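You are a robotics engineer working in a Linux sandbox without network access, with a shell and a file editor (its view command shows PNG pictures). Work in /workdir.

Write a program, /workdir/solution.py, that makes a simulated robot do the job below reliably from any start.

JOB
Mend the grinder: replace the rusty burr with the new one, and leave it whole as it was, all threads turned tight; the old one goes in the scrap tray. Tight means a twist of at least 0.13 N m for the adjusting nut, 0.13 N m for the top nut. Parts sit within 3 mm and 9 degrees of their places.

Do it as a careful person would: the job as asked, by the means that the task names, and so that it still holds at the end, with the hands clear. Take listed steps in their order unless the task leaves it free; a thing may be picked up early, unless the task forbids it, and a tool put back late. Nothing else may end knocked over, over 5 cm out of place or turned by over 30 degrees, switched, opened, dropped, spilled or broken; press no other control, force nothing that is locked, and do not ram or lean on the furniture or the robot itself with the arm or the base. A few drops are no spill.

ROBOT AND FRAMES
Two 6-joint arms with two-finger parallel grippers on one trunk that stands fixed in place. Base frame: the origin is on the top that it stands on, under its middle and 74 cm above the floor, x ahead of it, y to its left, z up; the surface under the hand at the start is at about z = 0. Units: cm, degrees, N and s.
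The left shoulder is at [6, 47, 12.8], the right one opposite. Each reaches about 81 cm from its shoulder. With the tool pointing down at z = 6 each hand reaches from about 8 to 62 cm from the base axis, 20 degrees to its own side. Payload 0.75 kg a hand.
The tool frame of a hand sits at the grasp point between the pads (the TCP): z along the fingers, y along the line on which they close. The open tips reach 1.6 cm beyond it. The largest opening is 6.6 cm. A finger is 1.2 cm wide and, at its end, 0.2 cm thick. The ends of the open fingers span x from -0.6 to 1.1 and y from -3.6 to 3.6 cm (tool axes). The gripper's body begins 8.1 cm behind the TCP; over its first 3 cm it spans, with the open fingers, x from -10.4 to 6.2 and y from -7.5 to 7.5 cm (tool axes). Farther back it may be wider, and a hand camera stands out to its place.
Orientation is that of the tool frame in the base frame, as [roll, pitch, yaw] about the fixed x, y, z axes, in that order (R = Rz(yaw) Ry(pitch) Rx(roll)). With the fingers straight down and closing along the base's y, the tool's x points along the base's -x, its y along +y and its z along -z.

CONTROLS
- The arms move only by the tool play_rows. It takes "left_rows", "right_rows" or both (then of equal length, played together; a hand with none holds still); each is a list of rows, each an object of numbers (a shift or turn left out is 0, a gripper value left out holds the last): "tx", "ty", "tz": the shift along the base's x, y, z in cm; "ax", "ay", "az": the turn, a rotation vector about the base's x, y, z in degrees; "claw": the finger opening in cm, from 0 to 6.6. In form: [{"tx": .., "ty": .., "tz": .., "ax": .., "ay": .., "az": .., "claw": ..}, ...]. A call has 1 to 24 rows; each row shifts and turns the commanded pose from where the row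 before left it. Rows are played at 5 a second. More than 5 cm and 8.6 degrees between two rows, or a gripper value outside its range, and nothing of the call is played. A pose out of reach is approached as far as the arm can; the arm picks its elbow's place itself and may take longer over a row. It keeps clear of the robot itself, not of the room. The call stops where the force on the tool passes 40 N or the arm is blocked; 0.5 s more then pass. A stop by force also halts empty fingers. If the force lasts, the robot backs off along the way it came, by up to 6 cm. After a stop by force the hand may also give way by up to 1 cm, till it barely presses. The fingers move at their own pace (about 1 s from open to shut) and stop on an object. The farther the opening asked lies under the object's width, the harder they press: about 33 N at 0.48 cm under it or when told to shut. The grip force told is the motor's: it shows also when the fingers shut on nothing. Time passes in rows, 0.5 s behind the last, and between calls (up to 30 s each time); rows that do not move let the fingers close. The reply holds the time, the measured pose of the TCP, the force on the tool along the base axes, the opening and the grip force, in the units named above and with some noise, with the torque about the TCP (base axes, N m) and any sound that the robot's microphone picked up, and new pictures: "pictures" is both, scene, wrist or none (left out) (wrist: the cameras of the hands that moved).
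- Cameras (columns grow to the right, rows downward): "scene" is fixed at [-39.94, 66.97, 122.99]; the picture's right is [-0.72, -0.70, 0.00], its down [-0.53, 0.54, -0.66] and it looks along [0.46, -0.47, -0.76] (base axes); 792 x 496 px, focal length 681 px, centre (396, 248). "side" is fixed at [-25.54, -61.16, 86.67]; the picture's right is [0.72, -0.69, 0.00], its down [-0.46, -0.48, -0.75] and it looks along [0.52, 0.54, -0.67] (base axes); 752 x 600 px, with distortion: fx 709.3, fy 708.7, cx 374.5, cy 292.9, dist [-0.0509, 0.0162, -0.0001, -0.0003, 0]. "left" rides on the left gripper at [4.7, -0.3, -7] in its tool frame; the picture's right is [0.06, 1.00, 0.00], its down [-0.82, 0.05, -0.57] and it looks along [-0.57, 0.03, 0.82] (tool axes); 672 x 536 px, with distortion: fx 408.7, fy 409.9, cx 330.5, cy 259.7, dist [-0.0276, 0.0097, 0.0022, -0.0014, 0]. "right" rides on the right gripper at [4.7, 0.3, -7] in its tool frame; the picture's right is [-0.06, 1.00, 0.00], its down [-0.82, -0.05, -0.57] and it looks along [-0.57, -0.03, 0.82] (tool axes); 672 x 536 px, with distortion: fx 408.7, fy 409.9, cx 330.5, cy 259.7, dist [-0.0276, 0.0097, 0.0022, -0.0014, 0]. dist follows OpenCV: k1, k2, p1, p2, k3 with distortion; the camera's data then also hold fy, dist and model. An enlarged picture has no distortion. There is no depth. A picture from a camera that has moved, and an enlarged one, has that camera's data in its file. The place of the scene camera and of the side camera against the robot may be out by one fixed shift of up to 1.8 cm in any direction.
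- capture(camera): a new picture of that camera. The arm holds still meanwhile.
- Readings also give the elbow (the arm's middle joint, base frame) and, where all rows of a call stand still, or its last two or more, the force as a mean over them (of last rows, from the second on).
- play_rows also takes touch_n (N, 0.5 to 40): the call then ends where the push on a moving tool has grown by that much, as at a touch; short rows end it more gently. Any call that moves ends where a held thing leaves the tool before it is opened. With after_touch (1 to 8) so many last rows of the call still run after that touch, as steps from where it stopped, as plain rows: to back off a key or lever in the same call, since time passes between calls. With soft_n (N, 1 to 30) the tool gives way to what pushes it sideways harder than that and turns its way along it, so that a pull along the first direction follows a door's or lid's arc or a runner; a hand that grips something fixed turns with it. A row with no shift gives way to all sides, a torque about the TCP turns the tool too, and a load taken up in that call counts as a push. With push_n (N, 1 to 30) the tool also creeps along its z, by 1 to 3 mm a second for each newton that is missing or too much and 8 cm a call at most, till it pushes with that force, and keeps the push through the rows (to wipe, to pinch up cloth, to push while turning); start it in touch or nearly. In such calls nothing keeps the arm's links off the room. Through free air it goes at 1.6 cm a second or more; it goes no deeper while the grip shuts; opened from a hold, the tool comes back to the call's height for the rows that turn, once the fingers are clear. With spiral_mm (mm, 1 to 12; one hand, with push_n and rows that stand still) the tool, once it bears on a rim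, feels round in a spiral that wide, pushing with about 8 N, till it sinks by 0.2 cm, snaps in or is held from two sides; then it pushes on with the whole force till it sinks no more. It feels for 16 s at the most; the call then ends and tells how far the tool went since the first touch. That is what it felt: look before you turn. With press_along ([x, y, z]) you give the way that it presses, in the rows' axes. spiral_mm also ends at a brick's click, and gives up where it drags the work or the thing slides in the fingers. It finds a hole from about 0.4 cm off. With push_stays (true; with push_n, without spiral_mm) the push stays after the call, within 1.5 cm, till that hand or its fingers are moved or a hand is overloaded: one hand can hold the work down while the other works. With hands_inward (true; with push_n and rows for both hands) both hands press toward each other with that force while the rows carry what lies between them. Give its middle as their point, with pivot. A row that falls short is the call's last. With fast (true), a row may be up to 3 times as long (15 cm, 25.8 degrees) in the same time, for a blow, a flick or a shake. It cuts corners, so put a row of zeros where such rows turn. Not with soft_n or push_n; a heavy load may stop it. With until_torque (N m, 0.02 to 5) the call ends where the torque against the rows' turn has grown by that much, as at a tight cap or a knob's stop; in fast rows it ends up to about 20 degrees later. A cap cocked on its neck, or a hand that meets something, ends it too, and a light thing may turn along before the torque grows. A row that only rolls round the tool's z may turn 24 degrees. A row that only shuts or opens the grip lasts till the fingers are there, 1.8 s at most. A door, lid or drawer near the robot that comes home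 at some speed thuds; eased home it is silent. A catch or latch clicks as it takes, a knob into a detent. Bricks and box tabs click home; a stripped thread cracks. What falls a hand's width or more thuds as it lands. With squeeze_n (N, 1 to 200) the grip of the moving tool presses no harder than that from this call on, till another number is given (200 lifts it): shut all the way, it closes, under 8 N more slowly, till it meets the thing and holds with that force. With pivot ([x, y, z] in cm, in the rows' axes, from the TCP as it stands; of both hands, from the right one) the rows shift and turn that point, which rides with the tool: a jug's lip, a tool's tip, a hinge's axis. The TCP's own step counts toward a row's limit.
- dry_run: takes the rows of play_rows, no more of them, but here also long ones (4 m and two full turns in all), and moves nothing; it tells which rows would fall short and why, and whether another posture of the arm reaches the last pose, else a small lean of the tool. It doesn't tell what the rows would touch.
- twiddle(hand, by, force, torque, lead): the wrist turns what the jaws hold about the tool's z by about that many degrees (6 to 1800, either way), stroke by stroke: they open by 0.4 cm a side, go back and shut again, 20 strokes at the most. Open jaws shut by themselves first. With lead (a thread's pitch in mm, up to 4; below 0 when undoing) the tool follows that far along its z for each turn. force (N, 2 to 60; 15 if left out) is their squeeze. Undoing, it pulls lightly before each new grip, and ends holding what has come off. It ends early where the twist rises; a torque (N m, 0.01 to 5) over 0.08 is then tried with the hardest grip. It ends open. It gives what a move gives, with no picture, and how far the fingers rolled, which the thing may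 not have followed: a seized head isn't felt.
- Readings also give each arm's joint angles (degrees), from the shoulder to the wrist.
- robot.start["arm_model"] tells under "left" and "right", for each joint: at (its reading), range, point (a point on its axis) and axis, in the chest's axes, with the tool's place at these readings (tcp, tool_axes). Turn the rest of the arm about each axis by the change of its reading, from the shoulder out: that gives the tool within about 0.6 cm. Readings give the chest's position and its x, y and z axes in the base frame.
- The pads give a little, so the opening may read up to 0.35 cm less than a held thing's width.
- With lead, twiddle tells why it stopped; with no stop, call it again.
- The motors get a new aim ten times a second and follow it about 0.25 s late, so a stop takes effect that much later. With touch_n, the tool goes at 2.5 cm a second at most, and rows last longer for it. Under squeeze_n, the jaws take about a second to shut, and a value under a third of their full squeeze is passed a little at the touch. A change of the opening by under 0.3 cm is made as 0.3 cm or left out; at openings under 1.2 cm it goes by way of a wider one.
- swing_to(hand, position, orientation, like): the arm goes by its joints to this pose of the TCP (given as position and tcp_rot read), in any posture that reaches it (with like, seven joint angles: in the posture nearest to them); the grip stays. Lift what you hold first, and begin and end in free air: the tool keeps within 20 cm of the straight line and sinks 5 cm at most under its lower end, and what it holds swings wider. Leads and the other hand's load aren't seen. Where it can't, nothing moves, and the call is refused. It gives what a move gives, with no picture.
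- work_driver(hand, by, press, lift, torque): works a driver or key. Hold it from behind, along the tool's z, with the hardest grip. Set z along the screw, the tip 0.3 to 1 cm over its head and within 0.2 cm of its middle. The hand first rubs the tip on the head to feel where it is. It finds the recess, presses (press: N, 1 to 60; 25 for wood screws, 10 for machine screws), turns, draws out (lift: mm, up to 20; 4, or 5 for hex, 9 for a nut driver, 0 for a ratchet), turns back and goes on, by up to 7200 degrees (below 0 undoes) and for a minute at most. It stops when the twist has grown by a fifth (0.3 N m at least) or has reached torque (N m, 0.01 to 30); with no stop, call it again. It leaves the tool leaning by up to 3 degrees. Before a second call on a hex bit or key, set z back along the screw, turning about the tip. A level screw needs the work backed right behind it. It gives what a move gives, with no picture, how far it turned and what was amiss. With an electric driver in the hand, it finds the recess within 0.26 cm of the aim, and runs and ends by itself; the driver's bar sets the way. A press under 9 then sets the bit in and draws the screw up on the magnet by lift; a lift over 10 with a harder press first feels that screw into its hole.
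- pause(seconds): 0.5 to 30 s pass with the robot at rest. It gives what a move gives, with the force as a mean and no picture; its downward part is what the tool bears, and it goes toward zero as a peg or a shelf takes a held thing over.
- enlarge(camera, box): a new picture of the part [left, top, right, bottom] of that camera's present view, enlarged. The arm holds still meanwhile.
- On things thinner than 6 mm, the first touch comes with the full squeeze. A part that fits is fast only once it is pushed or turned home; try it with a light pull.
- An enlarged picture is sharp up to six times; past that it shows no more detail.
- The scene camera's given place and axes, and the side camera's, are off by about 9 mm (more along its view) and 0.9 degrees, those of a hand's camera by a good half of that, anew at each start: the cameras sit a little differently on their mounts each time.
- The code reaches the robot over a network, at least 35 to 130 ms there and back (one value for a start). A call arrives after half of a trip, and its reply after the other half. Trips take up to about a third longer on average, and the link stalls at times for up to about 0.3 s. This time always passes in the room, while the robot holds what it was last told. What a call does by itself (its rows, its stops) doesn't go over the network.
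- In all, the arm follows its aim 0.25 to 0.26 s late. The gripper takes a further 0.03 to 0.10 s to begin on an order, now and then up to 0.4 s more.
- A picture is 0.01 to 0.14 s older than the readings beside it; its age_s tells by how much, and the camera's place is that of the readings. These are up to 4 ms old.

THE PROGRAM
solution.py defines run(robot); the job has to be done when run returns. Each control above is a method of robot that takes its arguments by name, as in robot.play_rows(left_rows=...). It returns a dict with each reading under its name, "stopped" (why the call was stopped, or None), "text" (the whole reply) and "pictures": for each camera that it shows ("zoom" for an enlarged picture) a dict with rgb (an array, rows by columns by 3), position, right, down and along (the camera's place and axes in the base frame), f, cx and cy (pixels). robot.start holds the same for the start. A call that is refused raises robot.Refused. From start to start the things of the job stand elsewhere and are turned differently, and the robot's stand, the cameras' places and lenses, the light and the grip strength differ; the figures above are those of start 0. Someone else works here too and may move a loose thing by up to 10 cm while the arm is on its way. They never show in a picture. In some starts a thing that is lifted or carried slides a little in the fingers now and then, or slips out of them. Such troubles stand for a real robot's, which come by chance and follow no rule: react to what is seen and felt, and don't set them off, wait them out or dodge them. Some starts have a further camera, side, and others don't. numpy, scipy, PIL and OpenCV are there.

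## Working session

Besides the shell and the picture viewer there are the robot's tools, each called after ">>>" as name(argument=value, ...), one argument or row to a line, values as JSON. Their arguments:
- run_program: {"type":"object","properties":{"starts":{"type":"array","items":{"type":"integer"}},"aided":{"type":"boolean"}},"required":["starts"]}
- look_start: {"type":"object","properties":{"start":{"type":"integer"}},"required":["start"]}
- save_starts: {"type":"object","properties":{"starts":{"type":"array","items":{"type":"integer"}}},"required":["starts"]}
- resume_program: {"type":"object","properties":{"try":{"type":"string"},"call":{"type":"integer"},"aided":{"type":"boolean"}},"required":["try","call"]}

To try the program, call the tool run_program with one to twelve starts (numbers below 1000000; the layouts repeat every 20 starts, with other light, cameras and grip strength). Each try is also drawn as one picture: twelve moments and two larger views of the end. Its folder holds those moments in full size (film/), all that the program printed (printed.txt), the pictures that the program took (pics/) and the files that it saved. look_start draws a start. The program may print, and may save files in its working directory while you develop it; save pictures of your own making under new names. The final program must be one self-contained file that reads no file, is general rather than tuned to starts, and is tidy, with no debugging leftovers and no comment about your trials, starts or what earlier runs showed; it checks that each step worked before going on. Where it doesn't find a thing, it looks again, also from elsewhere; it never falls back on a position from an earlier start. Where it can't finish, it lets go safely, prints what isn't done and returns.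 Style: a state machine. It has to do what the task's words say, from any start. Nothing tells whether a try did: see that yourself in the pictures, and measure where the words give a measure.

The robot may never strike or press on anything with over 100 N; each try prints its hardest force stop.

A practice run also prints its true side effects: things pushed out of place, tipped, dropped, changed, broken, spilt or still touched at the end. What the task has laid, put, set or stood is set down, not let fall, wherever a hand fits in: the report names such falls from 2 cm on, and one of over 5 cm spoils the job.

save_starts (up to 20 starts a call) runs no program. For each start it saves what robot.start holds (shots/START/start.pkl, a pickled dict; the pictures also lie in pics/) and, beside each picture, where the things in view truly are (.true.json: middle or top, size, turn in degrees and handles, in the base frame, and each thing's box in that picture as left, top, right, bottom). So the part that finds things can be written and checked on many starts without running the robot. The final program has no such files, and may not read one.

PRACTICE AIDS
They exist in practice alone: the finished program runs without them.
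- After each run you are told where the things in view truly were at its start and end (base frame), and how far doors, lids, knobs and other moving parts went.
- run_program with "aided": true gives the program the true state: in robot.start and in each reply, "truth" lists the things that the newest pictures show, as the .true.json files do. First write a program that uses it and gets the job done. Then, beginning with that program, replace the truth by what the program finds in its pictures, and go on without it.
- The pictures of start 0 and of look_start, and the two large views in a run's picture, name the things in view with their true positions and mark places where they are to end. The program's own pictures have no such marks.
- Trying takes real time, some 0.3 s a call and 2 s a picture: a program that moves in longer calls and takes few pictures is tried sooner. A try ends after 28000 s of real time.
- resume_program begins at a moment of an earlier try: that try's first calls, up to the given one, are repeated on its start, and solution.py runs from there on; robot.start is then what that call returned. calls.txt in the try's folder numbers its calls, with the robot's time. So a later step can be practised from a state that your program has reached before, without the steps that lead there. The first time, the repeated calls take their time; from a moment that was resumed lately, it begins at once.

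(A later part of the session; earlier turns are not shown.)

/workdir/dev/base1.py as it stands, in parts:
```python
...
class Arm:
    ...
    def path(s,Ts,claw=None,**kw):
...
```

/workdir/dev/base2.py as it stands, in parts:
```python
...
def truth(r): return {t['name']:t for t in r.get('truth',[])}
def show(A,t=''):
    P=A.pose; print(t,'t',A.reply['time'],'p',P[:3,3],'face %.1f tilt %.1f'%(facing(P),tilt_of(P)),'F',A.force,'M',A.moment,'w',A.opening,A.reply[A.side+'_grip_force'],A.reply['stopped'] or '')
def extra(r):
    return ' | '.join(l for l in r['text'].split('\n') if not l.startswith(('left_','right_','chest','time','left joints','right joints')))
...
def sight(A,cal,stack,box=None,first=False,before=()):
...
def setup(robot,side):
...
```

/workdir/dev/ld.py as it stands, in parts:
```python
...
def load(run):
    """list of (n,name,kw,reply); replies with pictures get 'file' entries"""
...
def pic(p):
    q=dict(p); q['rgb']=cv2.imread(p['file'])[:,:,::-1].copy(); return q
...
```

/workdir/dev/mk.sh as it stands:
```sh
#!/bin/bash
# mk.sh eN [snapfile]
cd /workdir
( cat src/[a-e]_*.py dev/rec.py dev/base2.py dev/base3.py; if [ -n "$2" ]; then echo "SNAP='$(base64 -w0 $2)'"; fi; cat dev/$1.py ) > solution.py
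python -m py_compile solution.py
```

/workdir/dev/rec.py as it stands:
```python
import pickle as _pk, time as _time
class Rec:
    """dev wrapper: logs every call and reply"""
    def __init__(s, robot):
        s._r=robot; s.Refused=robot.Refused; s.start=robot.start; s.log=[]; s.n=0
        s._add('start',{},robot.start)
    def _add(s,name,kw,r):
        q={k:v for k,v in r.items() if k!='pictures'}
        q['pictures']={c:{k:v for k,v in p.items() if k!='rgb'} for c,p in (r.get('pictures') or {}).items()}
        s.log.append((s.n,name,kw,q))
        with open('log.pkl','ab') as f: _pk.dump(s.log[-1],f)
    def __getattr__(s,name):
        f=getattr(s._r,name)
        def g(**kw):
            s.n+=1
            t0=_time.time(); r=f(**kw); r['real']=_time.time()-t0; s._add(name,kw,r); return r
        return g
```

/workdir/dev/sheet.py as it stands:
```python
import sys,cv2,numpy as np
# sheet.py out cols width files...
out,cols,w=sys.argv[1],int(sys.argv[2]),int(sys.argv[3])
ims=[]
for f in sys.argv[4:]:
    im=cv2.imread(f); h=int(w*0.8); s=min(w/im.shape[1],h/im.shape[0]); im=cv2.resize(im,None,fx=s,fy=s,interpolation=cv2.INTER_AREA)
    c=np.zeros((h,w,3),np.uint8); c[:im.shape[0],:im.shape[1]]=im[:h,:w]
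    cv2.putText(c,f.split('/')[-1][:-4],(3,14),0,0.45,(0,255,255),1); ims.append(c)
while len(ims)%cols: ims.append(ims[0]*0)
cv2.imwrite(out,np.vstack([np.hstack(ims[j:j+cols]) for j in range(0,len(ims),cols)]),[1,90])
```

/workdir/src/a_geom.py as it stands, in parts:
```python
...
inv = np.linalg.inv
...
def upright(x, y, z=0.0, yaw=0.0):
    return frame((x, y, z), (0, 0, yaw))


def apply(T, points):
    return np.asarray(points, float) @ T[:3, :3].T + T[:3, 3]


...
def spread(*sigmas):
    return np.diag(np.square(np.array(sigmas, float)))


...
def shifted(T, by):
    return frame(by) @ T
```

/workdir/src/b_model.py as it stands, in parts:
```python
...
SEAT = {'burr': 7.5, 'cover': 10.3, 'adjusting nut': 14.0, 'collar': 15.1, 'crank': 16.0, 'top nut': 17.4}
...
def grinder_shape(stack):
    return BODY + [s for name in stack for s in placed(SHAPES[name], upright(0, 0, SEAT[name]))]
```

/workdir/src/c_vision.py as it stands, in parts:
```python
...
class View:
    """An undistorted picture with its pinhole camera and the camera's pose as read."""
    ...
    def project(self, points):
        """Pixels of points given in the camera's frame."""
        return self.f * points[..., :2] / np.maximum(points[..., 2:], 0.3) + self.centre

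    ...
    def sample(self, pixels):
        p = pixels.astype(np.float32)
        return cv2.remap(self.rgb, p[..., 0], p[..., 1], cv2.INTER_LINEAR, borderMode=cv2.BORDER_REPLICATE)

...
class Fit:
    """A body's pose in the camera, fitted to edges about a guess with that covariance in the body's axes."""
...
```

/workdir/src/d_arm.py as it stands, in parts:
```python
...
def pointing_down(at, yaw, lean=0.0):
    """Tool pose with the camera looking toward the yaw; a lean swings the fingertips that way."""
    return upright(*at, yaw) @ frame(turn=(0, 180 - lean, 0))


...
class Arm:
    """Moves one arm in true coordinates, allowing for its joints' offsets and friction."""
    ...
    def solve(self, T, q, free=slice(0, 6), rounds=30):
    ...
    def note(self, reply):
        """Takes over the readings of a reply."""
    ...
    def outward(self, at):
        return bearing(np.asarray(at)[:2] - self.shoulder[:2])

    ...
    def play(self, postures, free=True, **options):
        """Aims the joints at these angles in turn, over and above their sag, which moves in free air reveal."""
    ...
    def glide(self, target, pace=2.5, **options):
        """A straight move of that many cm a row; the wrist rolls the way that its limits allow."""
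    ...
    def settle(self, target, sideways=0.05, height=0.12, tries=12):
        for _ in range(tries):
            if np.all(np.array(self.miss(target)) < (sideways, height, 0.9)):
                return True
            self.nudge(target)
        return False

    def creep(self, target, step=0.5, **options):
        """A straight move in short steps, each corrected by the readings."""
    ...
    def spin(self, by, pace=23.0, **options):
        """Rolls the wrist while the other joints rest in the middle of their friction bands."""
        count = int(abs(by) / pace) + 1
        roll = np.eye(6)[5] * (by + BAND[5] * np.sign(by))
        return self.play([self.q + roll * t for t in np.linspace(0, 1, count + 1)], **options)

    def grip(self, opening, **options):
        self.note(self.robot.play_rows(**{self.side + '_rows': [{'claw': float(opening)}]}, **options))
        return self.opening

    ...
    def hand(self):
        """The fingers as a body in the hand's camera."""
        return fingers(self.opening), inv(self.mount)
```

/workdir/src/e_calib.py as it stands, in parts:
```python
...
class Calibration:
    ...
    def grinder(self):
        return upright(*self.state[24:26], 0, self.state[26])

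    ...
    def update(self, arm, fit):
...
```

View /workdir/v/a.jpg

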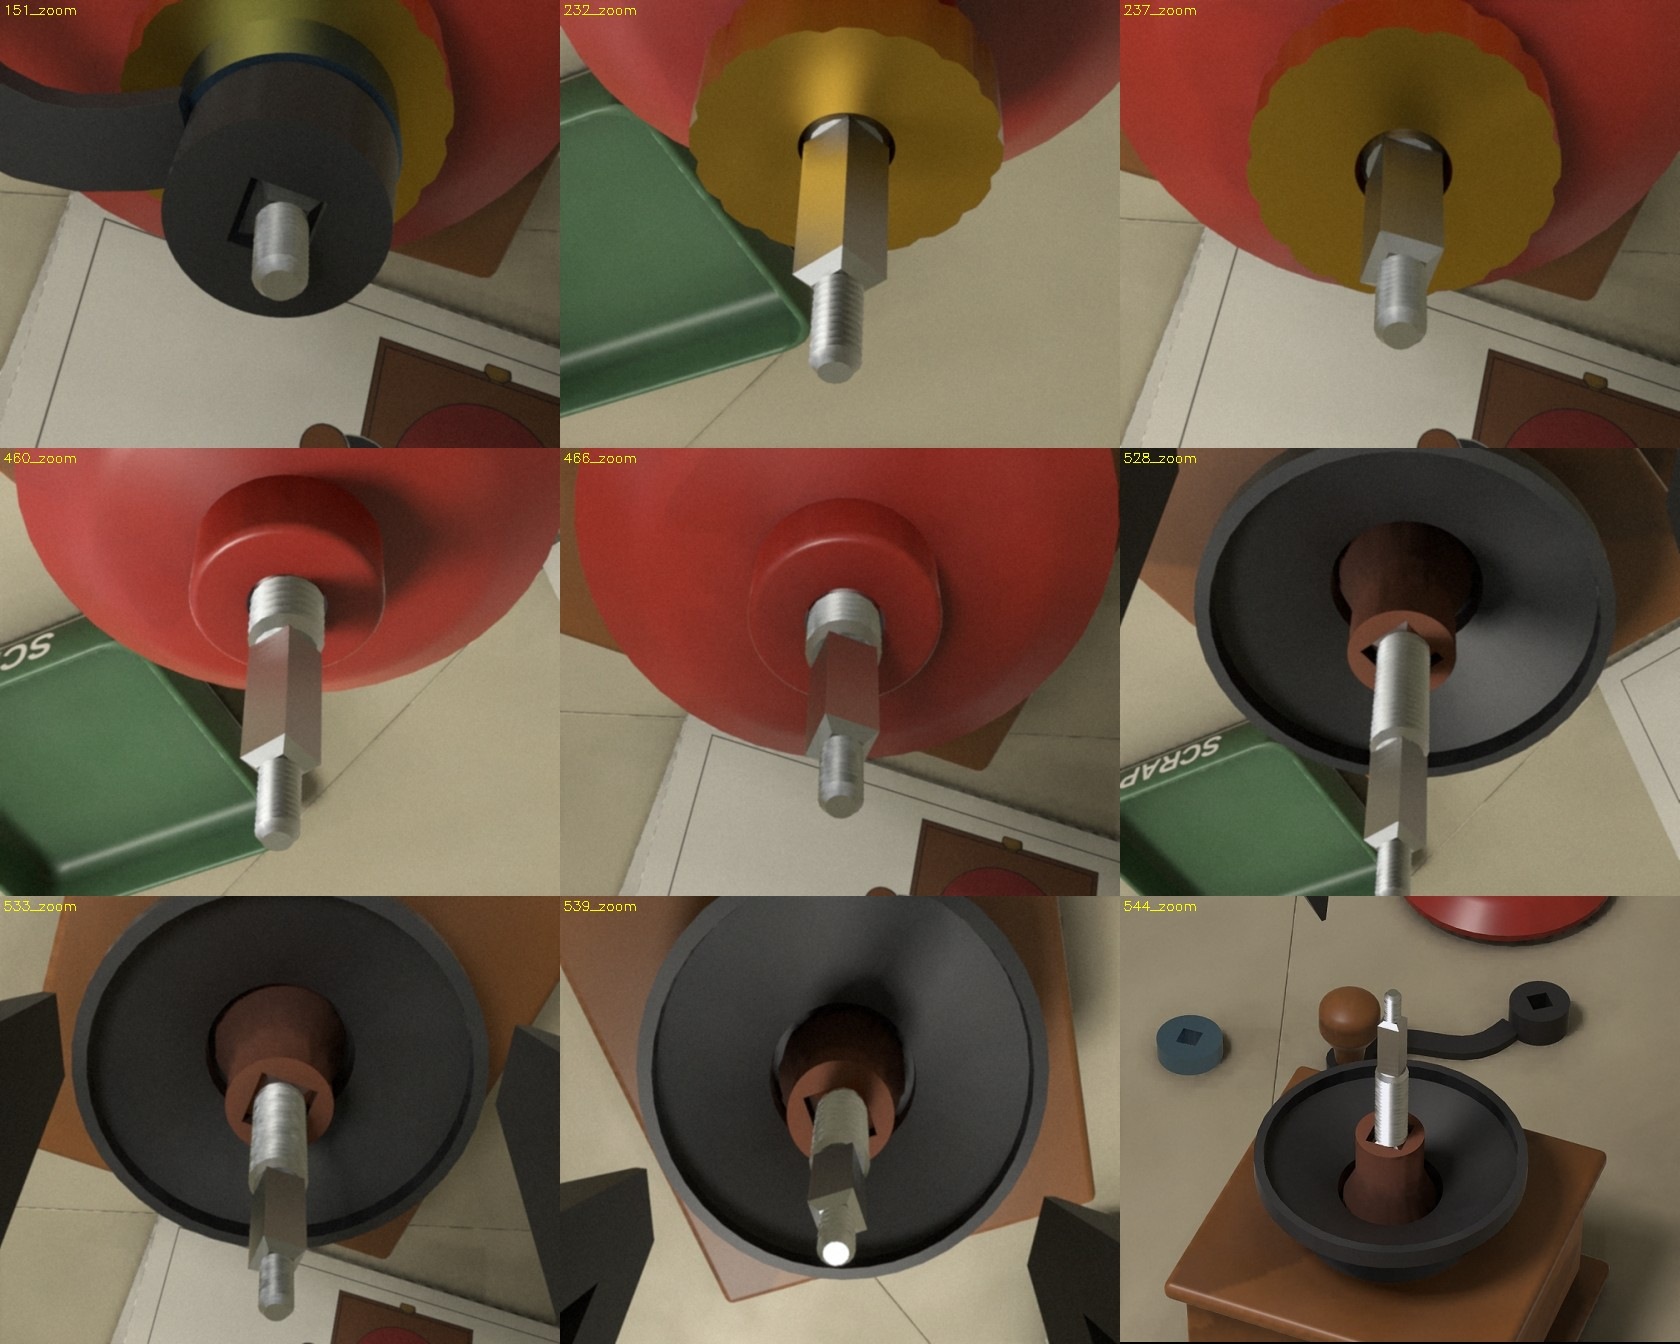

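```bash
cd /workdir && cat > dev/e13.py <<'E'
def run(robot):
    robot=Rec(robot)
    A,cal,stack=setup(robot,'left'); c=cal.grinder[:2,3]; o=A.outward(c)
    A.grip(3.8)
    T=pointing_down([*c,22],o); A.glide(T); A.settle(T); sight(A,cal,stack); c=cal.grinder[:2,3]
    T=pointing_down([*c,19.15],o); A.creep(T); sight(A,cal,stack); c=cal.grinder[:2,3]; A.settle(pointing_down([*c,19.15],o)); A.grip(0); show(A,'shut')
    def rep(t):
        k=truth(robot.capture(camera='left')); n,g=k['top nut'],k['grinder']
        print(t,'q6 %.1f e6 %.2f'%(A.q[5],(A.aim-A.q)[5]),'Mz',A.moment[2],'Fz',A.force[2],'nut',n['yaw'],n['foot_top_z'][0],'gr',g['yaw'],g['centre'][:2],g['tilt'],extra(A.reply)[12:200])
    def step(by,n=1,**o):
        base=A.aim-A.sag
        return A.play([base+np.eye(6)[5]*by*(k+1)/n for k in range(n)],free=False,**o)
    A.spin(0.1,free=False); rep('start')
    for k in range(10): step(1.5); rep('undo')
    for k in range(4): step(6); rep('undo')
    step(60,4); rep('undo')
    q=A.solve(shifted(A.pose,(0,0,-.15)),A.q+A.offsets)-A.offsets; A.play([q],free=False); rep('press')
    step(-55,10); rep('do')
    for k in range(22): step(-3); rep('do')
    for k in range(8): step(1.5); rep('undo')
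    step(100,6); rep('undo')
    print(step(-140,24,until_torque=.15)); rep('until')
    for k in range(4): step(-2); rep('do')
E
dev/mk.sh e13
```

```text
(no output)
```

>>> run_program(
  starts=[3],
  aided=true,
)

```text
start 3: the program ran to its end; ended at 83 s after 135 calls; force stops 0; side effects: boxmill nut is still touched; picture: runs/020_start3/film.png
truly, at the start (base frame, cm): grinder middle [27.2, 11.2, 9.3], turned -105.0 degrees; burr middle [12.9, -10.0, 1.8], turned -121.0 degrees; hopper cover middle [27.5, 11.1, 12.2], turned -105.0 degrees; locking collar middle [27.5, 11.1, 15.5], turned -105.0 degrees; grinder crank middle [26.4, 7.0, 17.9], turned -105.0 degrees; adjusting nut middle [27.5, 11.1, 14.6], turned -105.0 degrees; top nut middle [27.5, 11.1, 18.4], turned -105.0 degrees; boxmill scrap top [30.6, -9.0, 0.4], turned -120.0 degrees; leaflet middle [53.7, 23.5, 13.3], turned -108.0 degrees; scrap tray middle [30.6, -9.0, 1.1], turned -120.0 degrees
truly, at the end (base frame, cm): grinder middle [27.3, 11.2, 9.3], turned -105.0 degrees; burr middle [12.9, -10.0, 1.8], turned -121.0 degrees; hopper cover middle [27.5, 11.1, 12.2], turned -105.0 degrees; locking collar middle [27.5, 11.1, 15.5], turned -106.0 degrees; grinder crank middle [26.3, 7.1, 17.9], turned -107.0 degrees; adjusting nut middle [27.5, 11.1, 14.5], turned -106.0 degrees; top nut middle [27.5, 11.1, 18.4], turned -107.0 degrees; boxmill scrap top [30.6, -9.0, 0.4], turned -120.0 degrees; scrap tray middle [30.6, -9.0, 1.1], turned -120.0 degrees; leaflet middle [53.7, 23.5, 13.3], turned -108.0 degrees
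1.0 17.4 gr -105.0 [27.2, 11.2] 0 
do q6 16.3 e6 -0.46 Mz 0.06 Fz 2.7 nut -84.0 17.4 gr -105.0 [27.2, 11.2] 0 
do q6 13.3 e6 -0.49 Mz 0.12 Fz 2.1 nut -87.0 17.4 gr -105.0 [27.2, 11.2] 0 
do q6 10.5 e6 -0.69 Mz 0.11 Fz 3.0 nut -90.0 17.4 gr -105.0 [27.2, 11.2] 0 
do q6 7.2 e6 -0.31 Mz 0.07 Fz 1.9 nut -93.0 17.4 gr -105.0 [27.2, 11.2] 0 
do q6 4.8 e6 -1.01 Mz 0.16 Fz 2.3 nut -95.0 17.4 gr -105.0 [27.2, 11.2] 0 
do q6 1.7 e6 -0.88 Mz 0.15 Fz 1.6 nut -99.0 17.4 gr -105.0 [27.2, 11.2] 0 
do q6 -1.1 e6 -1.08 Mz 0.19 Fz 1.7 nut -101.0 17.4 gr -105.0 [27.2, 11.2] 0 
do q6 -3.8 e6 -1.33 Mz 0.22 Fz 1.9 nut -104.0 17.4 gr -105.0 [27.2, 11.2] 0 
do q6 -6.2 e6 -1.97 Mz 0.27 Fz 4.2 nut -106.0 17.4 gr -105.0 [27.2, 11.2] 0 
do q6 -9.4 e6 -1.75 Mz 0.31 Fz 4.5 nut -109.0 17.4 gr -105.0 [27.2, 11.2] 0 
do q6 -12.2 e6 -2.00 Mz 0.33 Fz 3.8 nut -111.0 17.4 gr -105.0 [27.2, 11.2] 0 
do q6 -14.9 e6 -2.29 Mz 0.35 Fz 4.7 nut -112.0 17.4 gr -105.0 [27.2, 11.2] 0 
do q6 -17.4 e6 -2.78 Mz 0.37 Fz 5.5 nut -114.0 17.4 gr -105.0 [27.2, 11.2] 0 
do q6 -20.6 e6 -2.51 Mz 0.38 Fz 3.2 nut -115.0 17.4 gr -105.0 [27.2, 11.2] 0 
do q6 -23.9 e6 -2.29 Mz 0.4 Fz 2.8 nut -116.0 17.4 gr -105.0 [27.3, 11.2] 0 
undo q6 -24.1 e6 -0.60 Mz 0.15 Fz 0.7 nut -116.0 17.4 gr -105.0 [27.3, 11.2] 0 
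undo q6 -23.9 e6 0.75 Mz -0.05 Fz 0.9 nut -116.0 17.4 gr -105.0 [27.3, 11.2] 0 
undo q6 -22.5 e6 0.83 Mz -0.06 Fz 2.3 nut -116.0 17.4 gr -105.0 [27.3, 11.2] 0 
undo q6 -21.1 e6 0.90 Mz -0.06 Fz 2.5 nut -116.0 17.4 gr -105.0 [27.3, 11.2] 0 
undo q6 -19.7 e6 1.02 Mz -0.08 Fz 2.4 nut -116.0 17.4 gr -105.0 [27.3, 11.2] 0 
undo q6 -18.3 e6 1.19 Mz -0.17 Fz 2.7 nut -116.0 17.4 gr -105.0 [27.3, 11.2] 0 
undo q6 -16.8 e6 1.13 Mz -0.14 Fz -0.2 nut -116.0 17.4 gr -105.0 [27.3, 11.2] 0 
undo q6 -15.7 e6 1.59 Mz -0.18 Fz 0.9 nut -116.0 17.4 gr -105.0 [27.3, 11.2] 0 
undo q6 85.1 e6 0.72 Mz -0.02 Fz 4.4 nut -19.0 17.4 gr -105.0 [27.3, 11.2] 0 
stopped in row 16 (left hand): the torque grew by the amount asked; the commanded pose is now the measured one
until q6 -3.8 e6 0.00 Mz -0.17 Fz 1.5 nut -104.0 17.4 gr -105.0 [27.3, 11.2] 0 ow 16 (left hand): the torque grew by the amount asked; the commanded pose is now the measured one
do q6 -3.7 e6 -2.10 Mz 0.09 Fz 1.0 nut -104.0 17.4 gr -105.0 [27.3, 11.2] 0 
do q6 -5.0 e6 -2.85 Mz 0.2 Fz 0.1 nut -105.0 17.4 gr -105.0 [27.3, 11.2] 0 
do q6 -6.7 e6 -3.11 Mz 0.23 Fz 0.3 nut -106.0 17.4 gr -105.0 [27.3, 11.2] 0 
do q6 -8.7 e6 -3.06 Mz 0.27 Fz 0.6 nut -107.0 17.4 gr -105.0 [27.3, 11.2] 0
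```

```bash
cd /workdir && head -32 runs/020_start3/printed.txt | cut -c1-170; python - <<'E'
import pickle,numpy as np
s=pickle.load(open('shots/8/start.pkl','rb'))
for k in('left','right'):
    m=s['arm_model'][k]; print(k); 
    for kk,v in m.items(): print(' ',kk,v)
print(s['chest position'])
for n in (0,3,13): 
    s=pickle.load(open(f'shots/{n}/start.pkl','rb')); print(n,s['left_position'],s['right_position'],s['chest position'],s['arm_model']['left']['point'][1], list(s['pictures']))
E
```

```text
mount 0.7079646017699115 [-0.39  0.03  0.16  0.26 -0.19 -0.23] [0.01 0.01 0.02 0.13 0.13 0.18]
sight 0.91 0 317 [ 1.12  0.24  0.32  2.69 -0.43 -4.42] [  27.49   11.1  -105.03] [-1.57  0.48 -0.45  1.67  2.13  3.13]
sight 0.91 0 370 [-0.18  0.03 -0.1   0.31  0.07  0.08] [  27.44   11.13 -104.73] [-1.4   0.52 -0.6   1.74  2.41  3.58]
sight 0.89 0 306 [ 0.01 -0.04  0.08  0.04  0.03  0.03] [  27.44   11.13 -104.71] [-1.44  0.53 -0.54  1.76  2.35  3.55]
sight 0.84 0 320 [-0.01  0.06 -0.03  0.04  0.08 -0.01] [  27.41   11.14 -104.53] [-1.39  0.44 -0.44  1.79  2.34  3.77]
sight 0.87 0 359 [ 0.05 -0.02 -0.01  0.08 -0.03 -0.05] [  27.41   11.15 -104.53] [-1.44  0.41 -0.4   1.78  2.36  3.76]
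shut t 29.1 p [27.4  11.14 19.13] face -59.3 tilt 0.7 F [ 2.6 -5.   1. ] M [0.23 0.04 0.06] w 2.35 30.3 
start q6 -4.3 e6 0.53 Mz -0.02 Fz 0.2 nut -105.0 17.4 gr -105.0 [27.2, 11.2] 0 
undo q6 -3.8 e6 1.52 Mz -0.18 Fz 0.6 nut -104.0 17.4 gr -105.0 [27.2, 11.2] 0 
undo q6 -2.2 e6 1.44 Mz -0.17 Fz 1.4 nut -103.0 17.4 gr -105.0 [27.2, 11.2] 0 
undo q6 -0.5 e6 1.21 Mz -0.12 Fz 1.4 nut -101.0 17.4 gr -105.0 [27.2, 11.2] 0 
undo q6 1.3 e6 0.92 Mz -0.12 Fz 2.7 nut -99.0 17.4 gr -105.0 [27.2, 11.2] 0 
undo q6 2.6 e6 1.15 Mz -0.13 Fz 1.0 nut -98.0 17.4 gr -105.0 [27.2, 11.2] 0 
undo q6 4.3 e6 0.90 Mz -0.11 Fz 2.6 nut -96.0 17.4 gr -105.0 [27.2, 11.2] 0 
undo q6 5.7 e6 1.03 Mz -0.13 Fz 2.1 nut -95.0 17.4 gr -105.0 [27.2, 11.2] 0 
undo q6 7.2 e6 1.05 Mz -0.07 Fz 2.7 nut -93.0 17.4 gr -105.0 [27.2, 11.2] 0 
undo q6 8.9 e6 0.75 Mz -0.1 Fz 2.0 nut -92.0 17.4 gr -105.0 [27.2, 11.2] 0 
undo q6 10.7 e6 0.51 Mz -0.09 Fz 2.9 nut -90.0 17.4 gr -105.0 [27.2, 11.2] 0 
undo q6 16.6 e6 0.60 Mz -0.05 Fz 1.8 nut -84.0 17.4 gr -105.0 [27.2, 11.2] 0 
undo q6 22.4 e6 0.84 Mz -0.02 Fz 3.1 nut -78.0 17.4 gr -105.0 [27.2, 11.2] 0 
undo q6 28.7 e6 0.55 Mz -0.05 Fz 1.8 nut -72.0 17.4 gr -105.0 [27.2, 11.2] 0 
undo q6 34.9 e6 0.35 Mz -0.03 Fz 3.8 nut -66.0 17.4 gr -105.0 [27.2, 11.2] 0 
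undo q6 94.7 e6 0.54 Mz -0.04 Fz 2.9 nut -6.0 17.4 gr -105.0 [27.2, 11.2] 0 
press q6 94.7 e6 0.17 Mz -0.01 Fz 4.7 nut -6.0 17.4 gr -105.0 [27.2, 11.2] 0 
do q6 40.4 e6 -0.53 Mz 0.0 Fz 1.2 nut -60.0 17.4 gr -105.0 [27.2, 11.2] 0 
do q6 37.1 e6 -0.24 Mz 0.04 Fz 0.9 nut -63.0 17.4 gr -105.0 [27.2, 11.2] 0 
do q6 34.1 e6 -0.24 Mz 0.04 Fz -0.5 nut -66.0 17.4 gr -105.0 [27.2, 11.2] 0 
do q6 31.0 e6 -0.11 Mz 0.01 Fz 0.5 nut -69.0 17.4 gr -105.0 [27.2, 11.2] 0 
do q6 27.9 e6 -0.09 Mz 0.03 Fz 0.7 nut -72.0 17.4 gr -105.0 [27.2, 11.2] 0 
do q6 24.9 e6 -0.06 Mz 0.04 Fz 0.7 nut -75.0 17.4 gr -105.0 [27.2, 11.2] 0 
do q6 21.9 e6 -0.09 Mz 0.07 Fz -0.1 nut -78.0 17.4 gr -105.0 [27.2, 11.2] 0 
do q6 18.9 e6 -0.07 Mz 0.07 Fz -0.2 nut -81.0 17.4 gr -105.0 [27.2, 11.2] 0 
left
  at [0.18, -19.13, 0.01, 91.09, -0.16, 108.88, 0.1]
  range [[-175.0, 175.0], [-104.0, 70.0], [0.0, 0.0], [2.0, 178.0], [-175.0, 175.0], [-105.0, 126.0], [-175.0, 175.0]]
  point [[6.0, 47.0, -4.8], [6.0, 47.0, 0.0], [6.0, 47.0, 0.0], [1.79, 47.01, 30.3], [20.81, 46.95, 36.49], [30.32, 46.92, 39.59], [30.16, 46.95, 29.12]]
  axis [[0.0, 0.0, -1.0], [0.0032, 1.0, 0.0], [0.0, 0.0, 0.0], [0.0032, 1.0, 0.0], [-0.9508, 0.0031, -0.3098], [0.0023, 1.0, 0.0027], [0.0146, -0.0027, 0.9999]]
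  slides [False, False, False, False, False, False, False]
  tcp [30.03, 46.98, 19.62]
  tool_axes [[-0.9999, -0.0003, 0.0138], [-0.0002, 1.0, 0.0028], [-0.0138, 0.0028, -0.9999]]
right
  at [49.09, -0.93, 0.0, 73.79, 0.08, 107.96, 48.88]
  range [[-175.0, 175.0], [-104.0, 70.0], [0.0, 0.0], [2.0, 178.0], [-175.0, 175.0], [-105.0, 126.0], [-175.0, 175.0]]
  point [[6.0, -47.0, -4.8], [6.0, -47.0, 0.0], [6.0, -47.0, 0.0], [9.58, -42.87, 30.1], [22.09, -28.43, 35.99], [28.35, -21.2, 38.94], [28.24, -21.31, 28.47]]
  axis [[0.0, 0.0, 1.0], [-0.7558, 0.6548, 0.0], [0.0, 0.0, 0.0], [-0.7558, 0.6548, 0.0], [0.6257, 0.7222, 0.2948], [-0.7561, 0.6545, 0.0014], [-0.0104, -0.0099, -0.9999]]
  slides [False, False, False, False, False, False, False]
  tcp [28.15, -21.4, 18.97]
  tool_axes [[-0.9999, -0.0033, 0.0096], [-0.0034, 0.9999, -0.0098], [-0.0096, -0.0099, -0.9999]]
[0.01, 0.01, 12.81]
0 [28.61, 20.84, 31.73] [30.1, -47.07, 32.49] [-0.01, 0.0, 12.83] [6.0, 47.0, 0.0] ['scene', 'right', 'left', 'side']
3 [28.56, 20.84, 31.75] [30.03, -47.02, 32.43] [0.0, 0.02, 12.79] [6.0, 47.0, 0.0] ['scene', 'right', 'left', 'side']
13 [30.06, 46.96, 32.48] [28.78, -30.37, 31.79] [-0.01, -0.01, 12.79] [6.0, 47.0, 0.0] ['scene', 'right', 'left', 'side']
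```

```bash
cd /workdir && python dev/sheet.py v/a.jpg 3 600 shots/8/pics/000_scene.png shots/8/pics/000_side.png shots/13/pics/000_scene.png shots/14/pics/000_side.png shots/14/pics/000_scene.png shots/9/pics/000_scene.png
```

```text
(no output)
```

View /workdir/v/a.jpg

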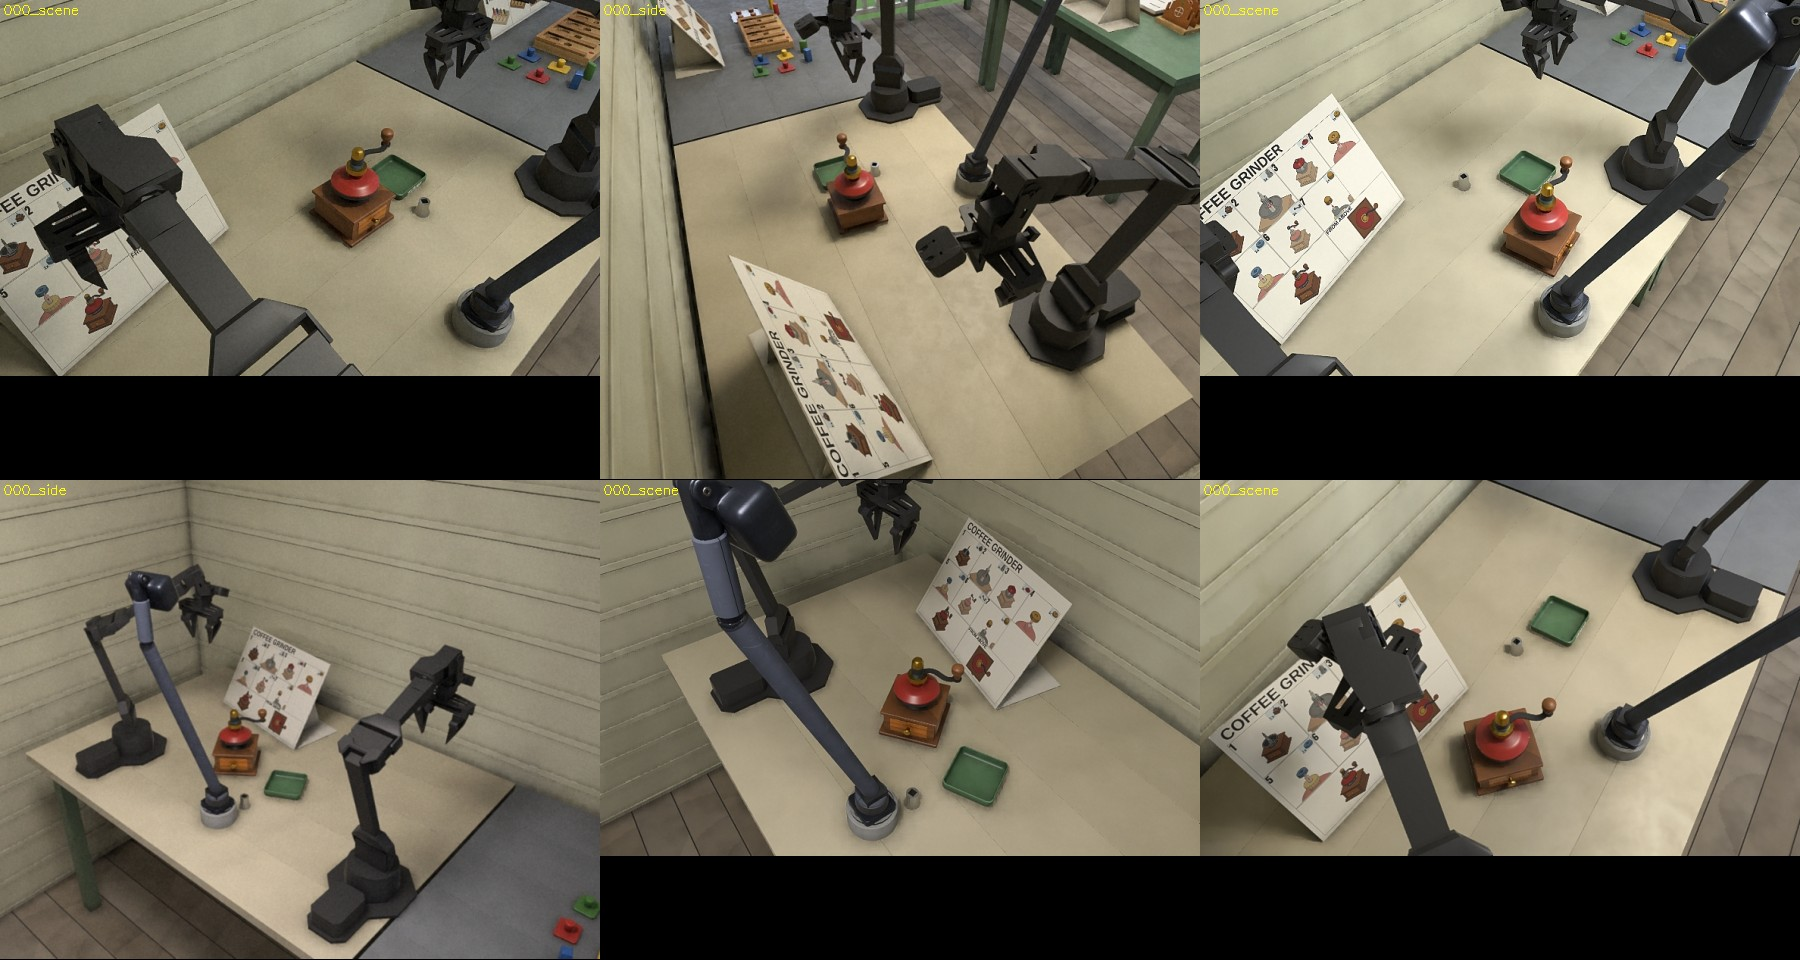

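```bash
cd /workdir && python - <<'E'
import sys; sys.path.insert(0,'dev')
from ld import *
import os,time
for r in ('004_start3','004_start5','006_start3','006_start5','020_start3','015_start3'):
    L=load('runs/'+r); fs=sorted(glob.glob(f'runs/{r}/**/*',recursive=True),key=os.path.getmtime)
    print(r,sum(x[3].get('real',0) for x in L),time.ctime(os.path.getmtime(fs[0])),time.ctime(os.path.getmtime(fs[-1])))
E
cat runs/020_start3/calls.txt | head -12 | cut -c1-200; ls runs/011_start3/pics | grep png | tr '\n' ' '
python dev/sheet.py v/a.jpg 3 600 runs/015_start3/pics/156_left.png runs/015_start3/pics/176_left.png runs/015_start3/pics/213_zoom.png runs/016_start3/pics/441_left.png runs/016_start3/pics/509_left.png runs/016_start3/pics/453_left.png runs/015_start3/pics/224_left.png runs/016_start3/pics/521_left.png runs/012_start3/pics/120_left.png
```

```text
004_start3 0 Thu Jan  1 00:00:00 1970 Sat Jan  2 17:10:41 2027
004_start5 0 Thu Jan  1 00:00:00 1970 Sat Jan  2 17:10:41 2027
006_start3 0 Thu Jan  1 00:00:00 1970 Sat Jan  2 17:32:18 2027
006_start5 0 Thu Jan  1 00:00:00 1970 Sat Jan  2 17:32:22 2027
020_start3 267.6108124256134 Thu Jan  1 00:00:00 1970 Sat Jan  2 21:55:57 2027
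015_start3 381.8467206954956 Thu Jan  1 00:00:00 1970 Sat Jan  2 18:21:33 2027
1 2.3 s play_rows
2 2.3 s capture
3 2.5 s capture
4 5.6 s play_rows
5 5.6 s capture
6 10.7 s play_rows
7 10.8 s capture
8 12.0 s play_rows
9 14.8 s play_rows
10 15.6 s play_rows
11 16.4 s play_rows
12 17.2 s play_rows
000_left.png 000_right.png 000_scene.png 000_side.png 002_left.png 003_left.png 006_left.png 009_left.png 021_left.png 030_left.png 034_left.png 036_left.png 038_left.png 042_left.png 044_left.png 047_left.png 050_left.png 053_left.png 055_left.png 061_left.png 064_left.png 066_left.png 071_left.png 073_left.png 076_left.png 079_left.png 082_left.png 084_left.png 090_left.png 093_left.png 095_left.png 100_left.png 102_left.png 105_left.png 109_left.png 112_left.png 114_left.png 119_left.png 121_left.png 
```

View /workdir/v/a.jpg

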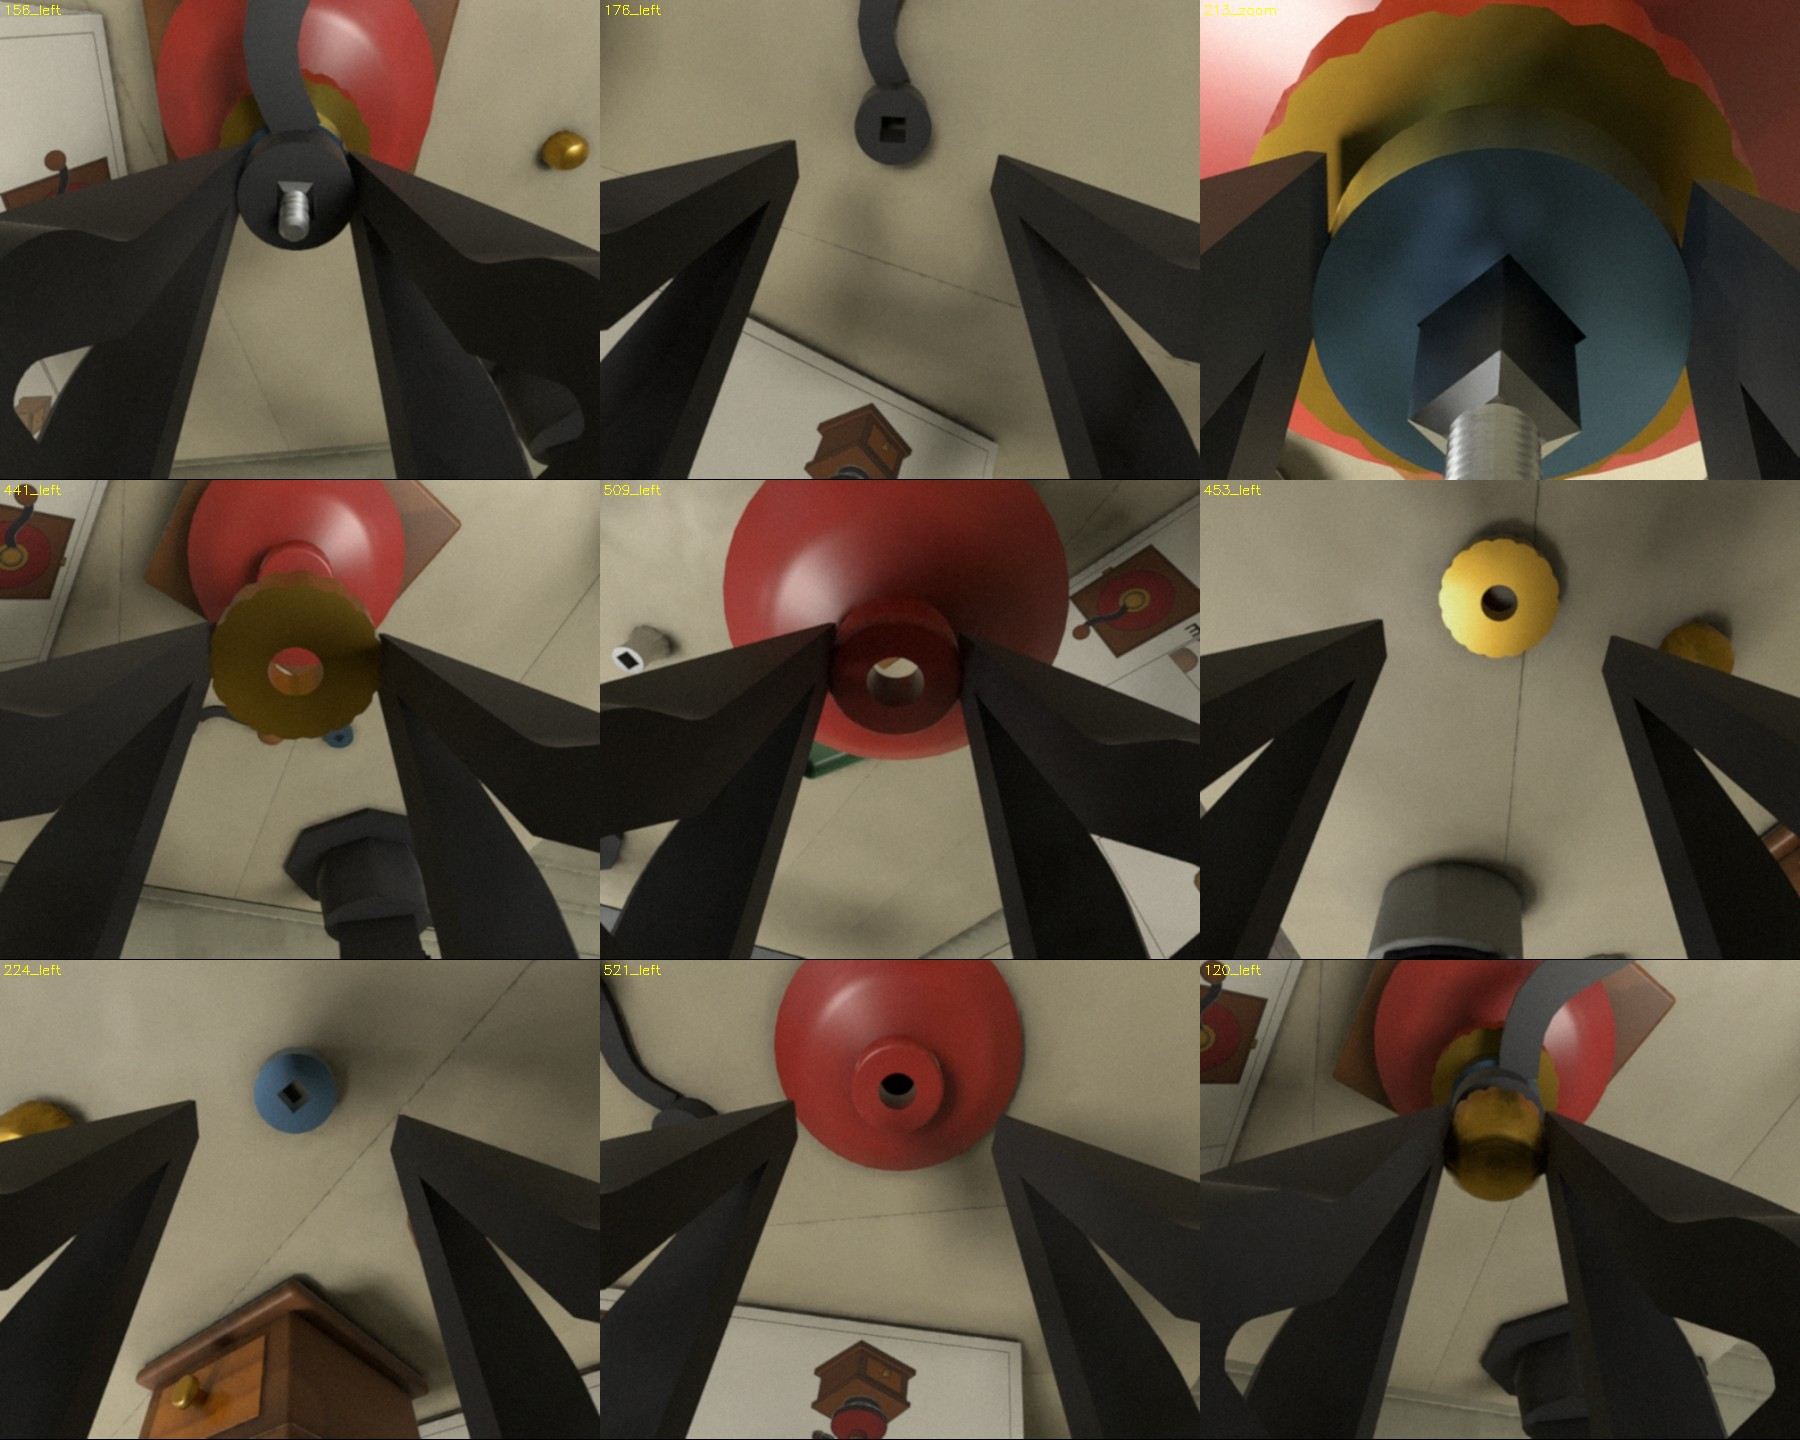

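```bash
cd /workdir
cat > dev/vw.py <<'E'
from gm import *
exec(open('/workdir/src/d_arm.py').read())
def arm_of(run,snap):
    s=pickle.load(open(f'/workdir/runs/{run}/snap{snap}.pkl','rb')); a=Arm.__new__(Arm); a.__dict__.update(s['arms'][0]); st=s['cal']['state']
    return a,upright(*st[24:26],0,st[26])
def views_of(run,snap):
    a,G=arm_of(run,snap); out={}; T={}
    for n,name,kw,r in load('/workdir/runs/'+run):
        for c,p in r['pictures'].items():
            if 'file' in p and (c=='left' or c=='zoom' and kw.get('camera')=='left') and name!='start':
                a.note(r['state']); k=int(os.path.basename(p['file']).split('_')[0])
                out[k]=dict(p=p,cam=a.camera,tool=a.pose,hand=a.hand(),truth={t['name']:t for t in r.get('truth',[])},G=G,key=(run[:3],k))
    return out
def rectify(v,P,z,x0,x1,y0,y1,k=60):
    X,Y=np.meshgrid(np.arange(x0,x1,1/k),np.arange(y1,y0,-1/k)); im=v.sample(v.project(apply(P,np.stack([X,Y,X*0+z],-1))))
    im=(255*(im.clip(0,255)/255)**.6).astype(np.uint8).copy()
    for x in range(int(x0),int(x1)+1): cv2.line(im,(int((x-x0)*k),0),(int((x-x0)*k),2000),(0,255,255) if x else (255,0,0),1)
    for y in range(int(y0),int(y1)+1): cv2.line(im,(0,int((y1-y)*k)),(2000,int((y1-y)*k)),(0,255,255) if y else (255,0,0),1)
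    return im
E
ls runs/01[1256]_start3/snap* | tr '\n' ' '; cd dev; python - <<'E'
from vw import *
V=views_of('011_start3',99); ims=[]
for k in (3,6,9):
    w=V[k]; v=View(pic(w['p'])); f=Fit(v,grinder_shape(list(SEAT)[1:]),inv(w['cam'])@w['G'],spread(.3,.3,.3,1,1,1),10,before=[w['hand']]); print(f.support)
    ims.append(rectify(v,f.pose,16.3,-2,11,-3,3,100))
cv2.imwrite('../v/a.jpg',np.vstack(ims)[:,:,::-1])
E
```

```text
runs/011_start3/snap28.pkl runs/011_start3/snap35.pkl runs/011_start3/snap42.pkl runs/011_start3/snap51.pkl runs/011_start3/snap59.pkl runs/011_start3/snap66.pkl runs/011_start3/snap75.pkl runs/011_start3/snap83.pkl runs/011_start3/snap91.pkl runs/011_start3/snap99.pkl runs/012_start3/snap117.pkl runs/012_start3/snap135.pkl runs/012_start3/snap165.pkl runs/012_start3/snap181.pkl runs/015_start3/snap150.pkl runs/015_start3/snap168.pkl runs/015_start3/snap213.pkl runs/015_start3/snap251.pkl runs/015_start3/snap269.pkl runs/015_start3/snap287.pkl runs/015_start3/snap297.pkl runs/015_start3/snap315.pkl runs/015_start3/snap333.pkl runs/015_start3/snap349.pkl runs/015_start3/snap367.pkl runs/015_start3/snap385.pkl runs/016_start3/snap426.pkl runs/016_start3/snap440.pkl runs/016_start3/snap462.pkl runs/016_start3/snap494.pkl 0.8987341772151899
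0.8940217391304348
0.9147540983606557
```

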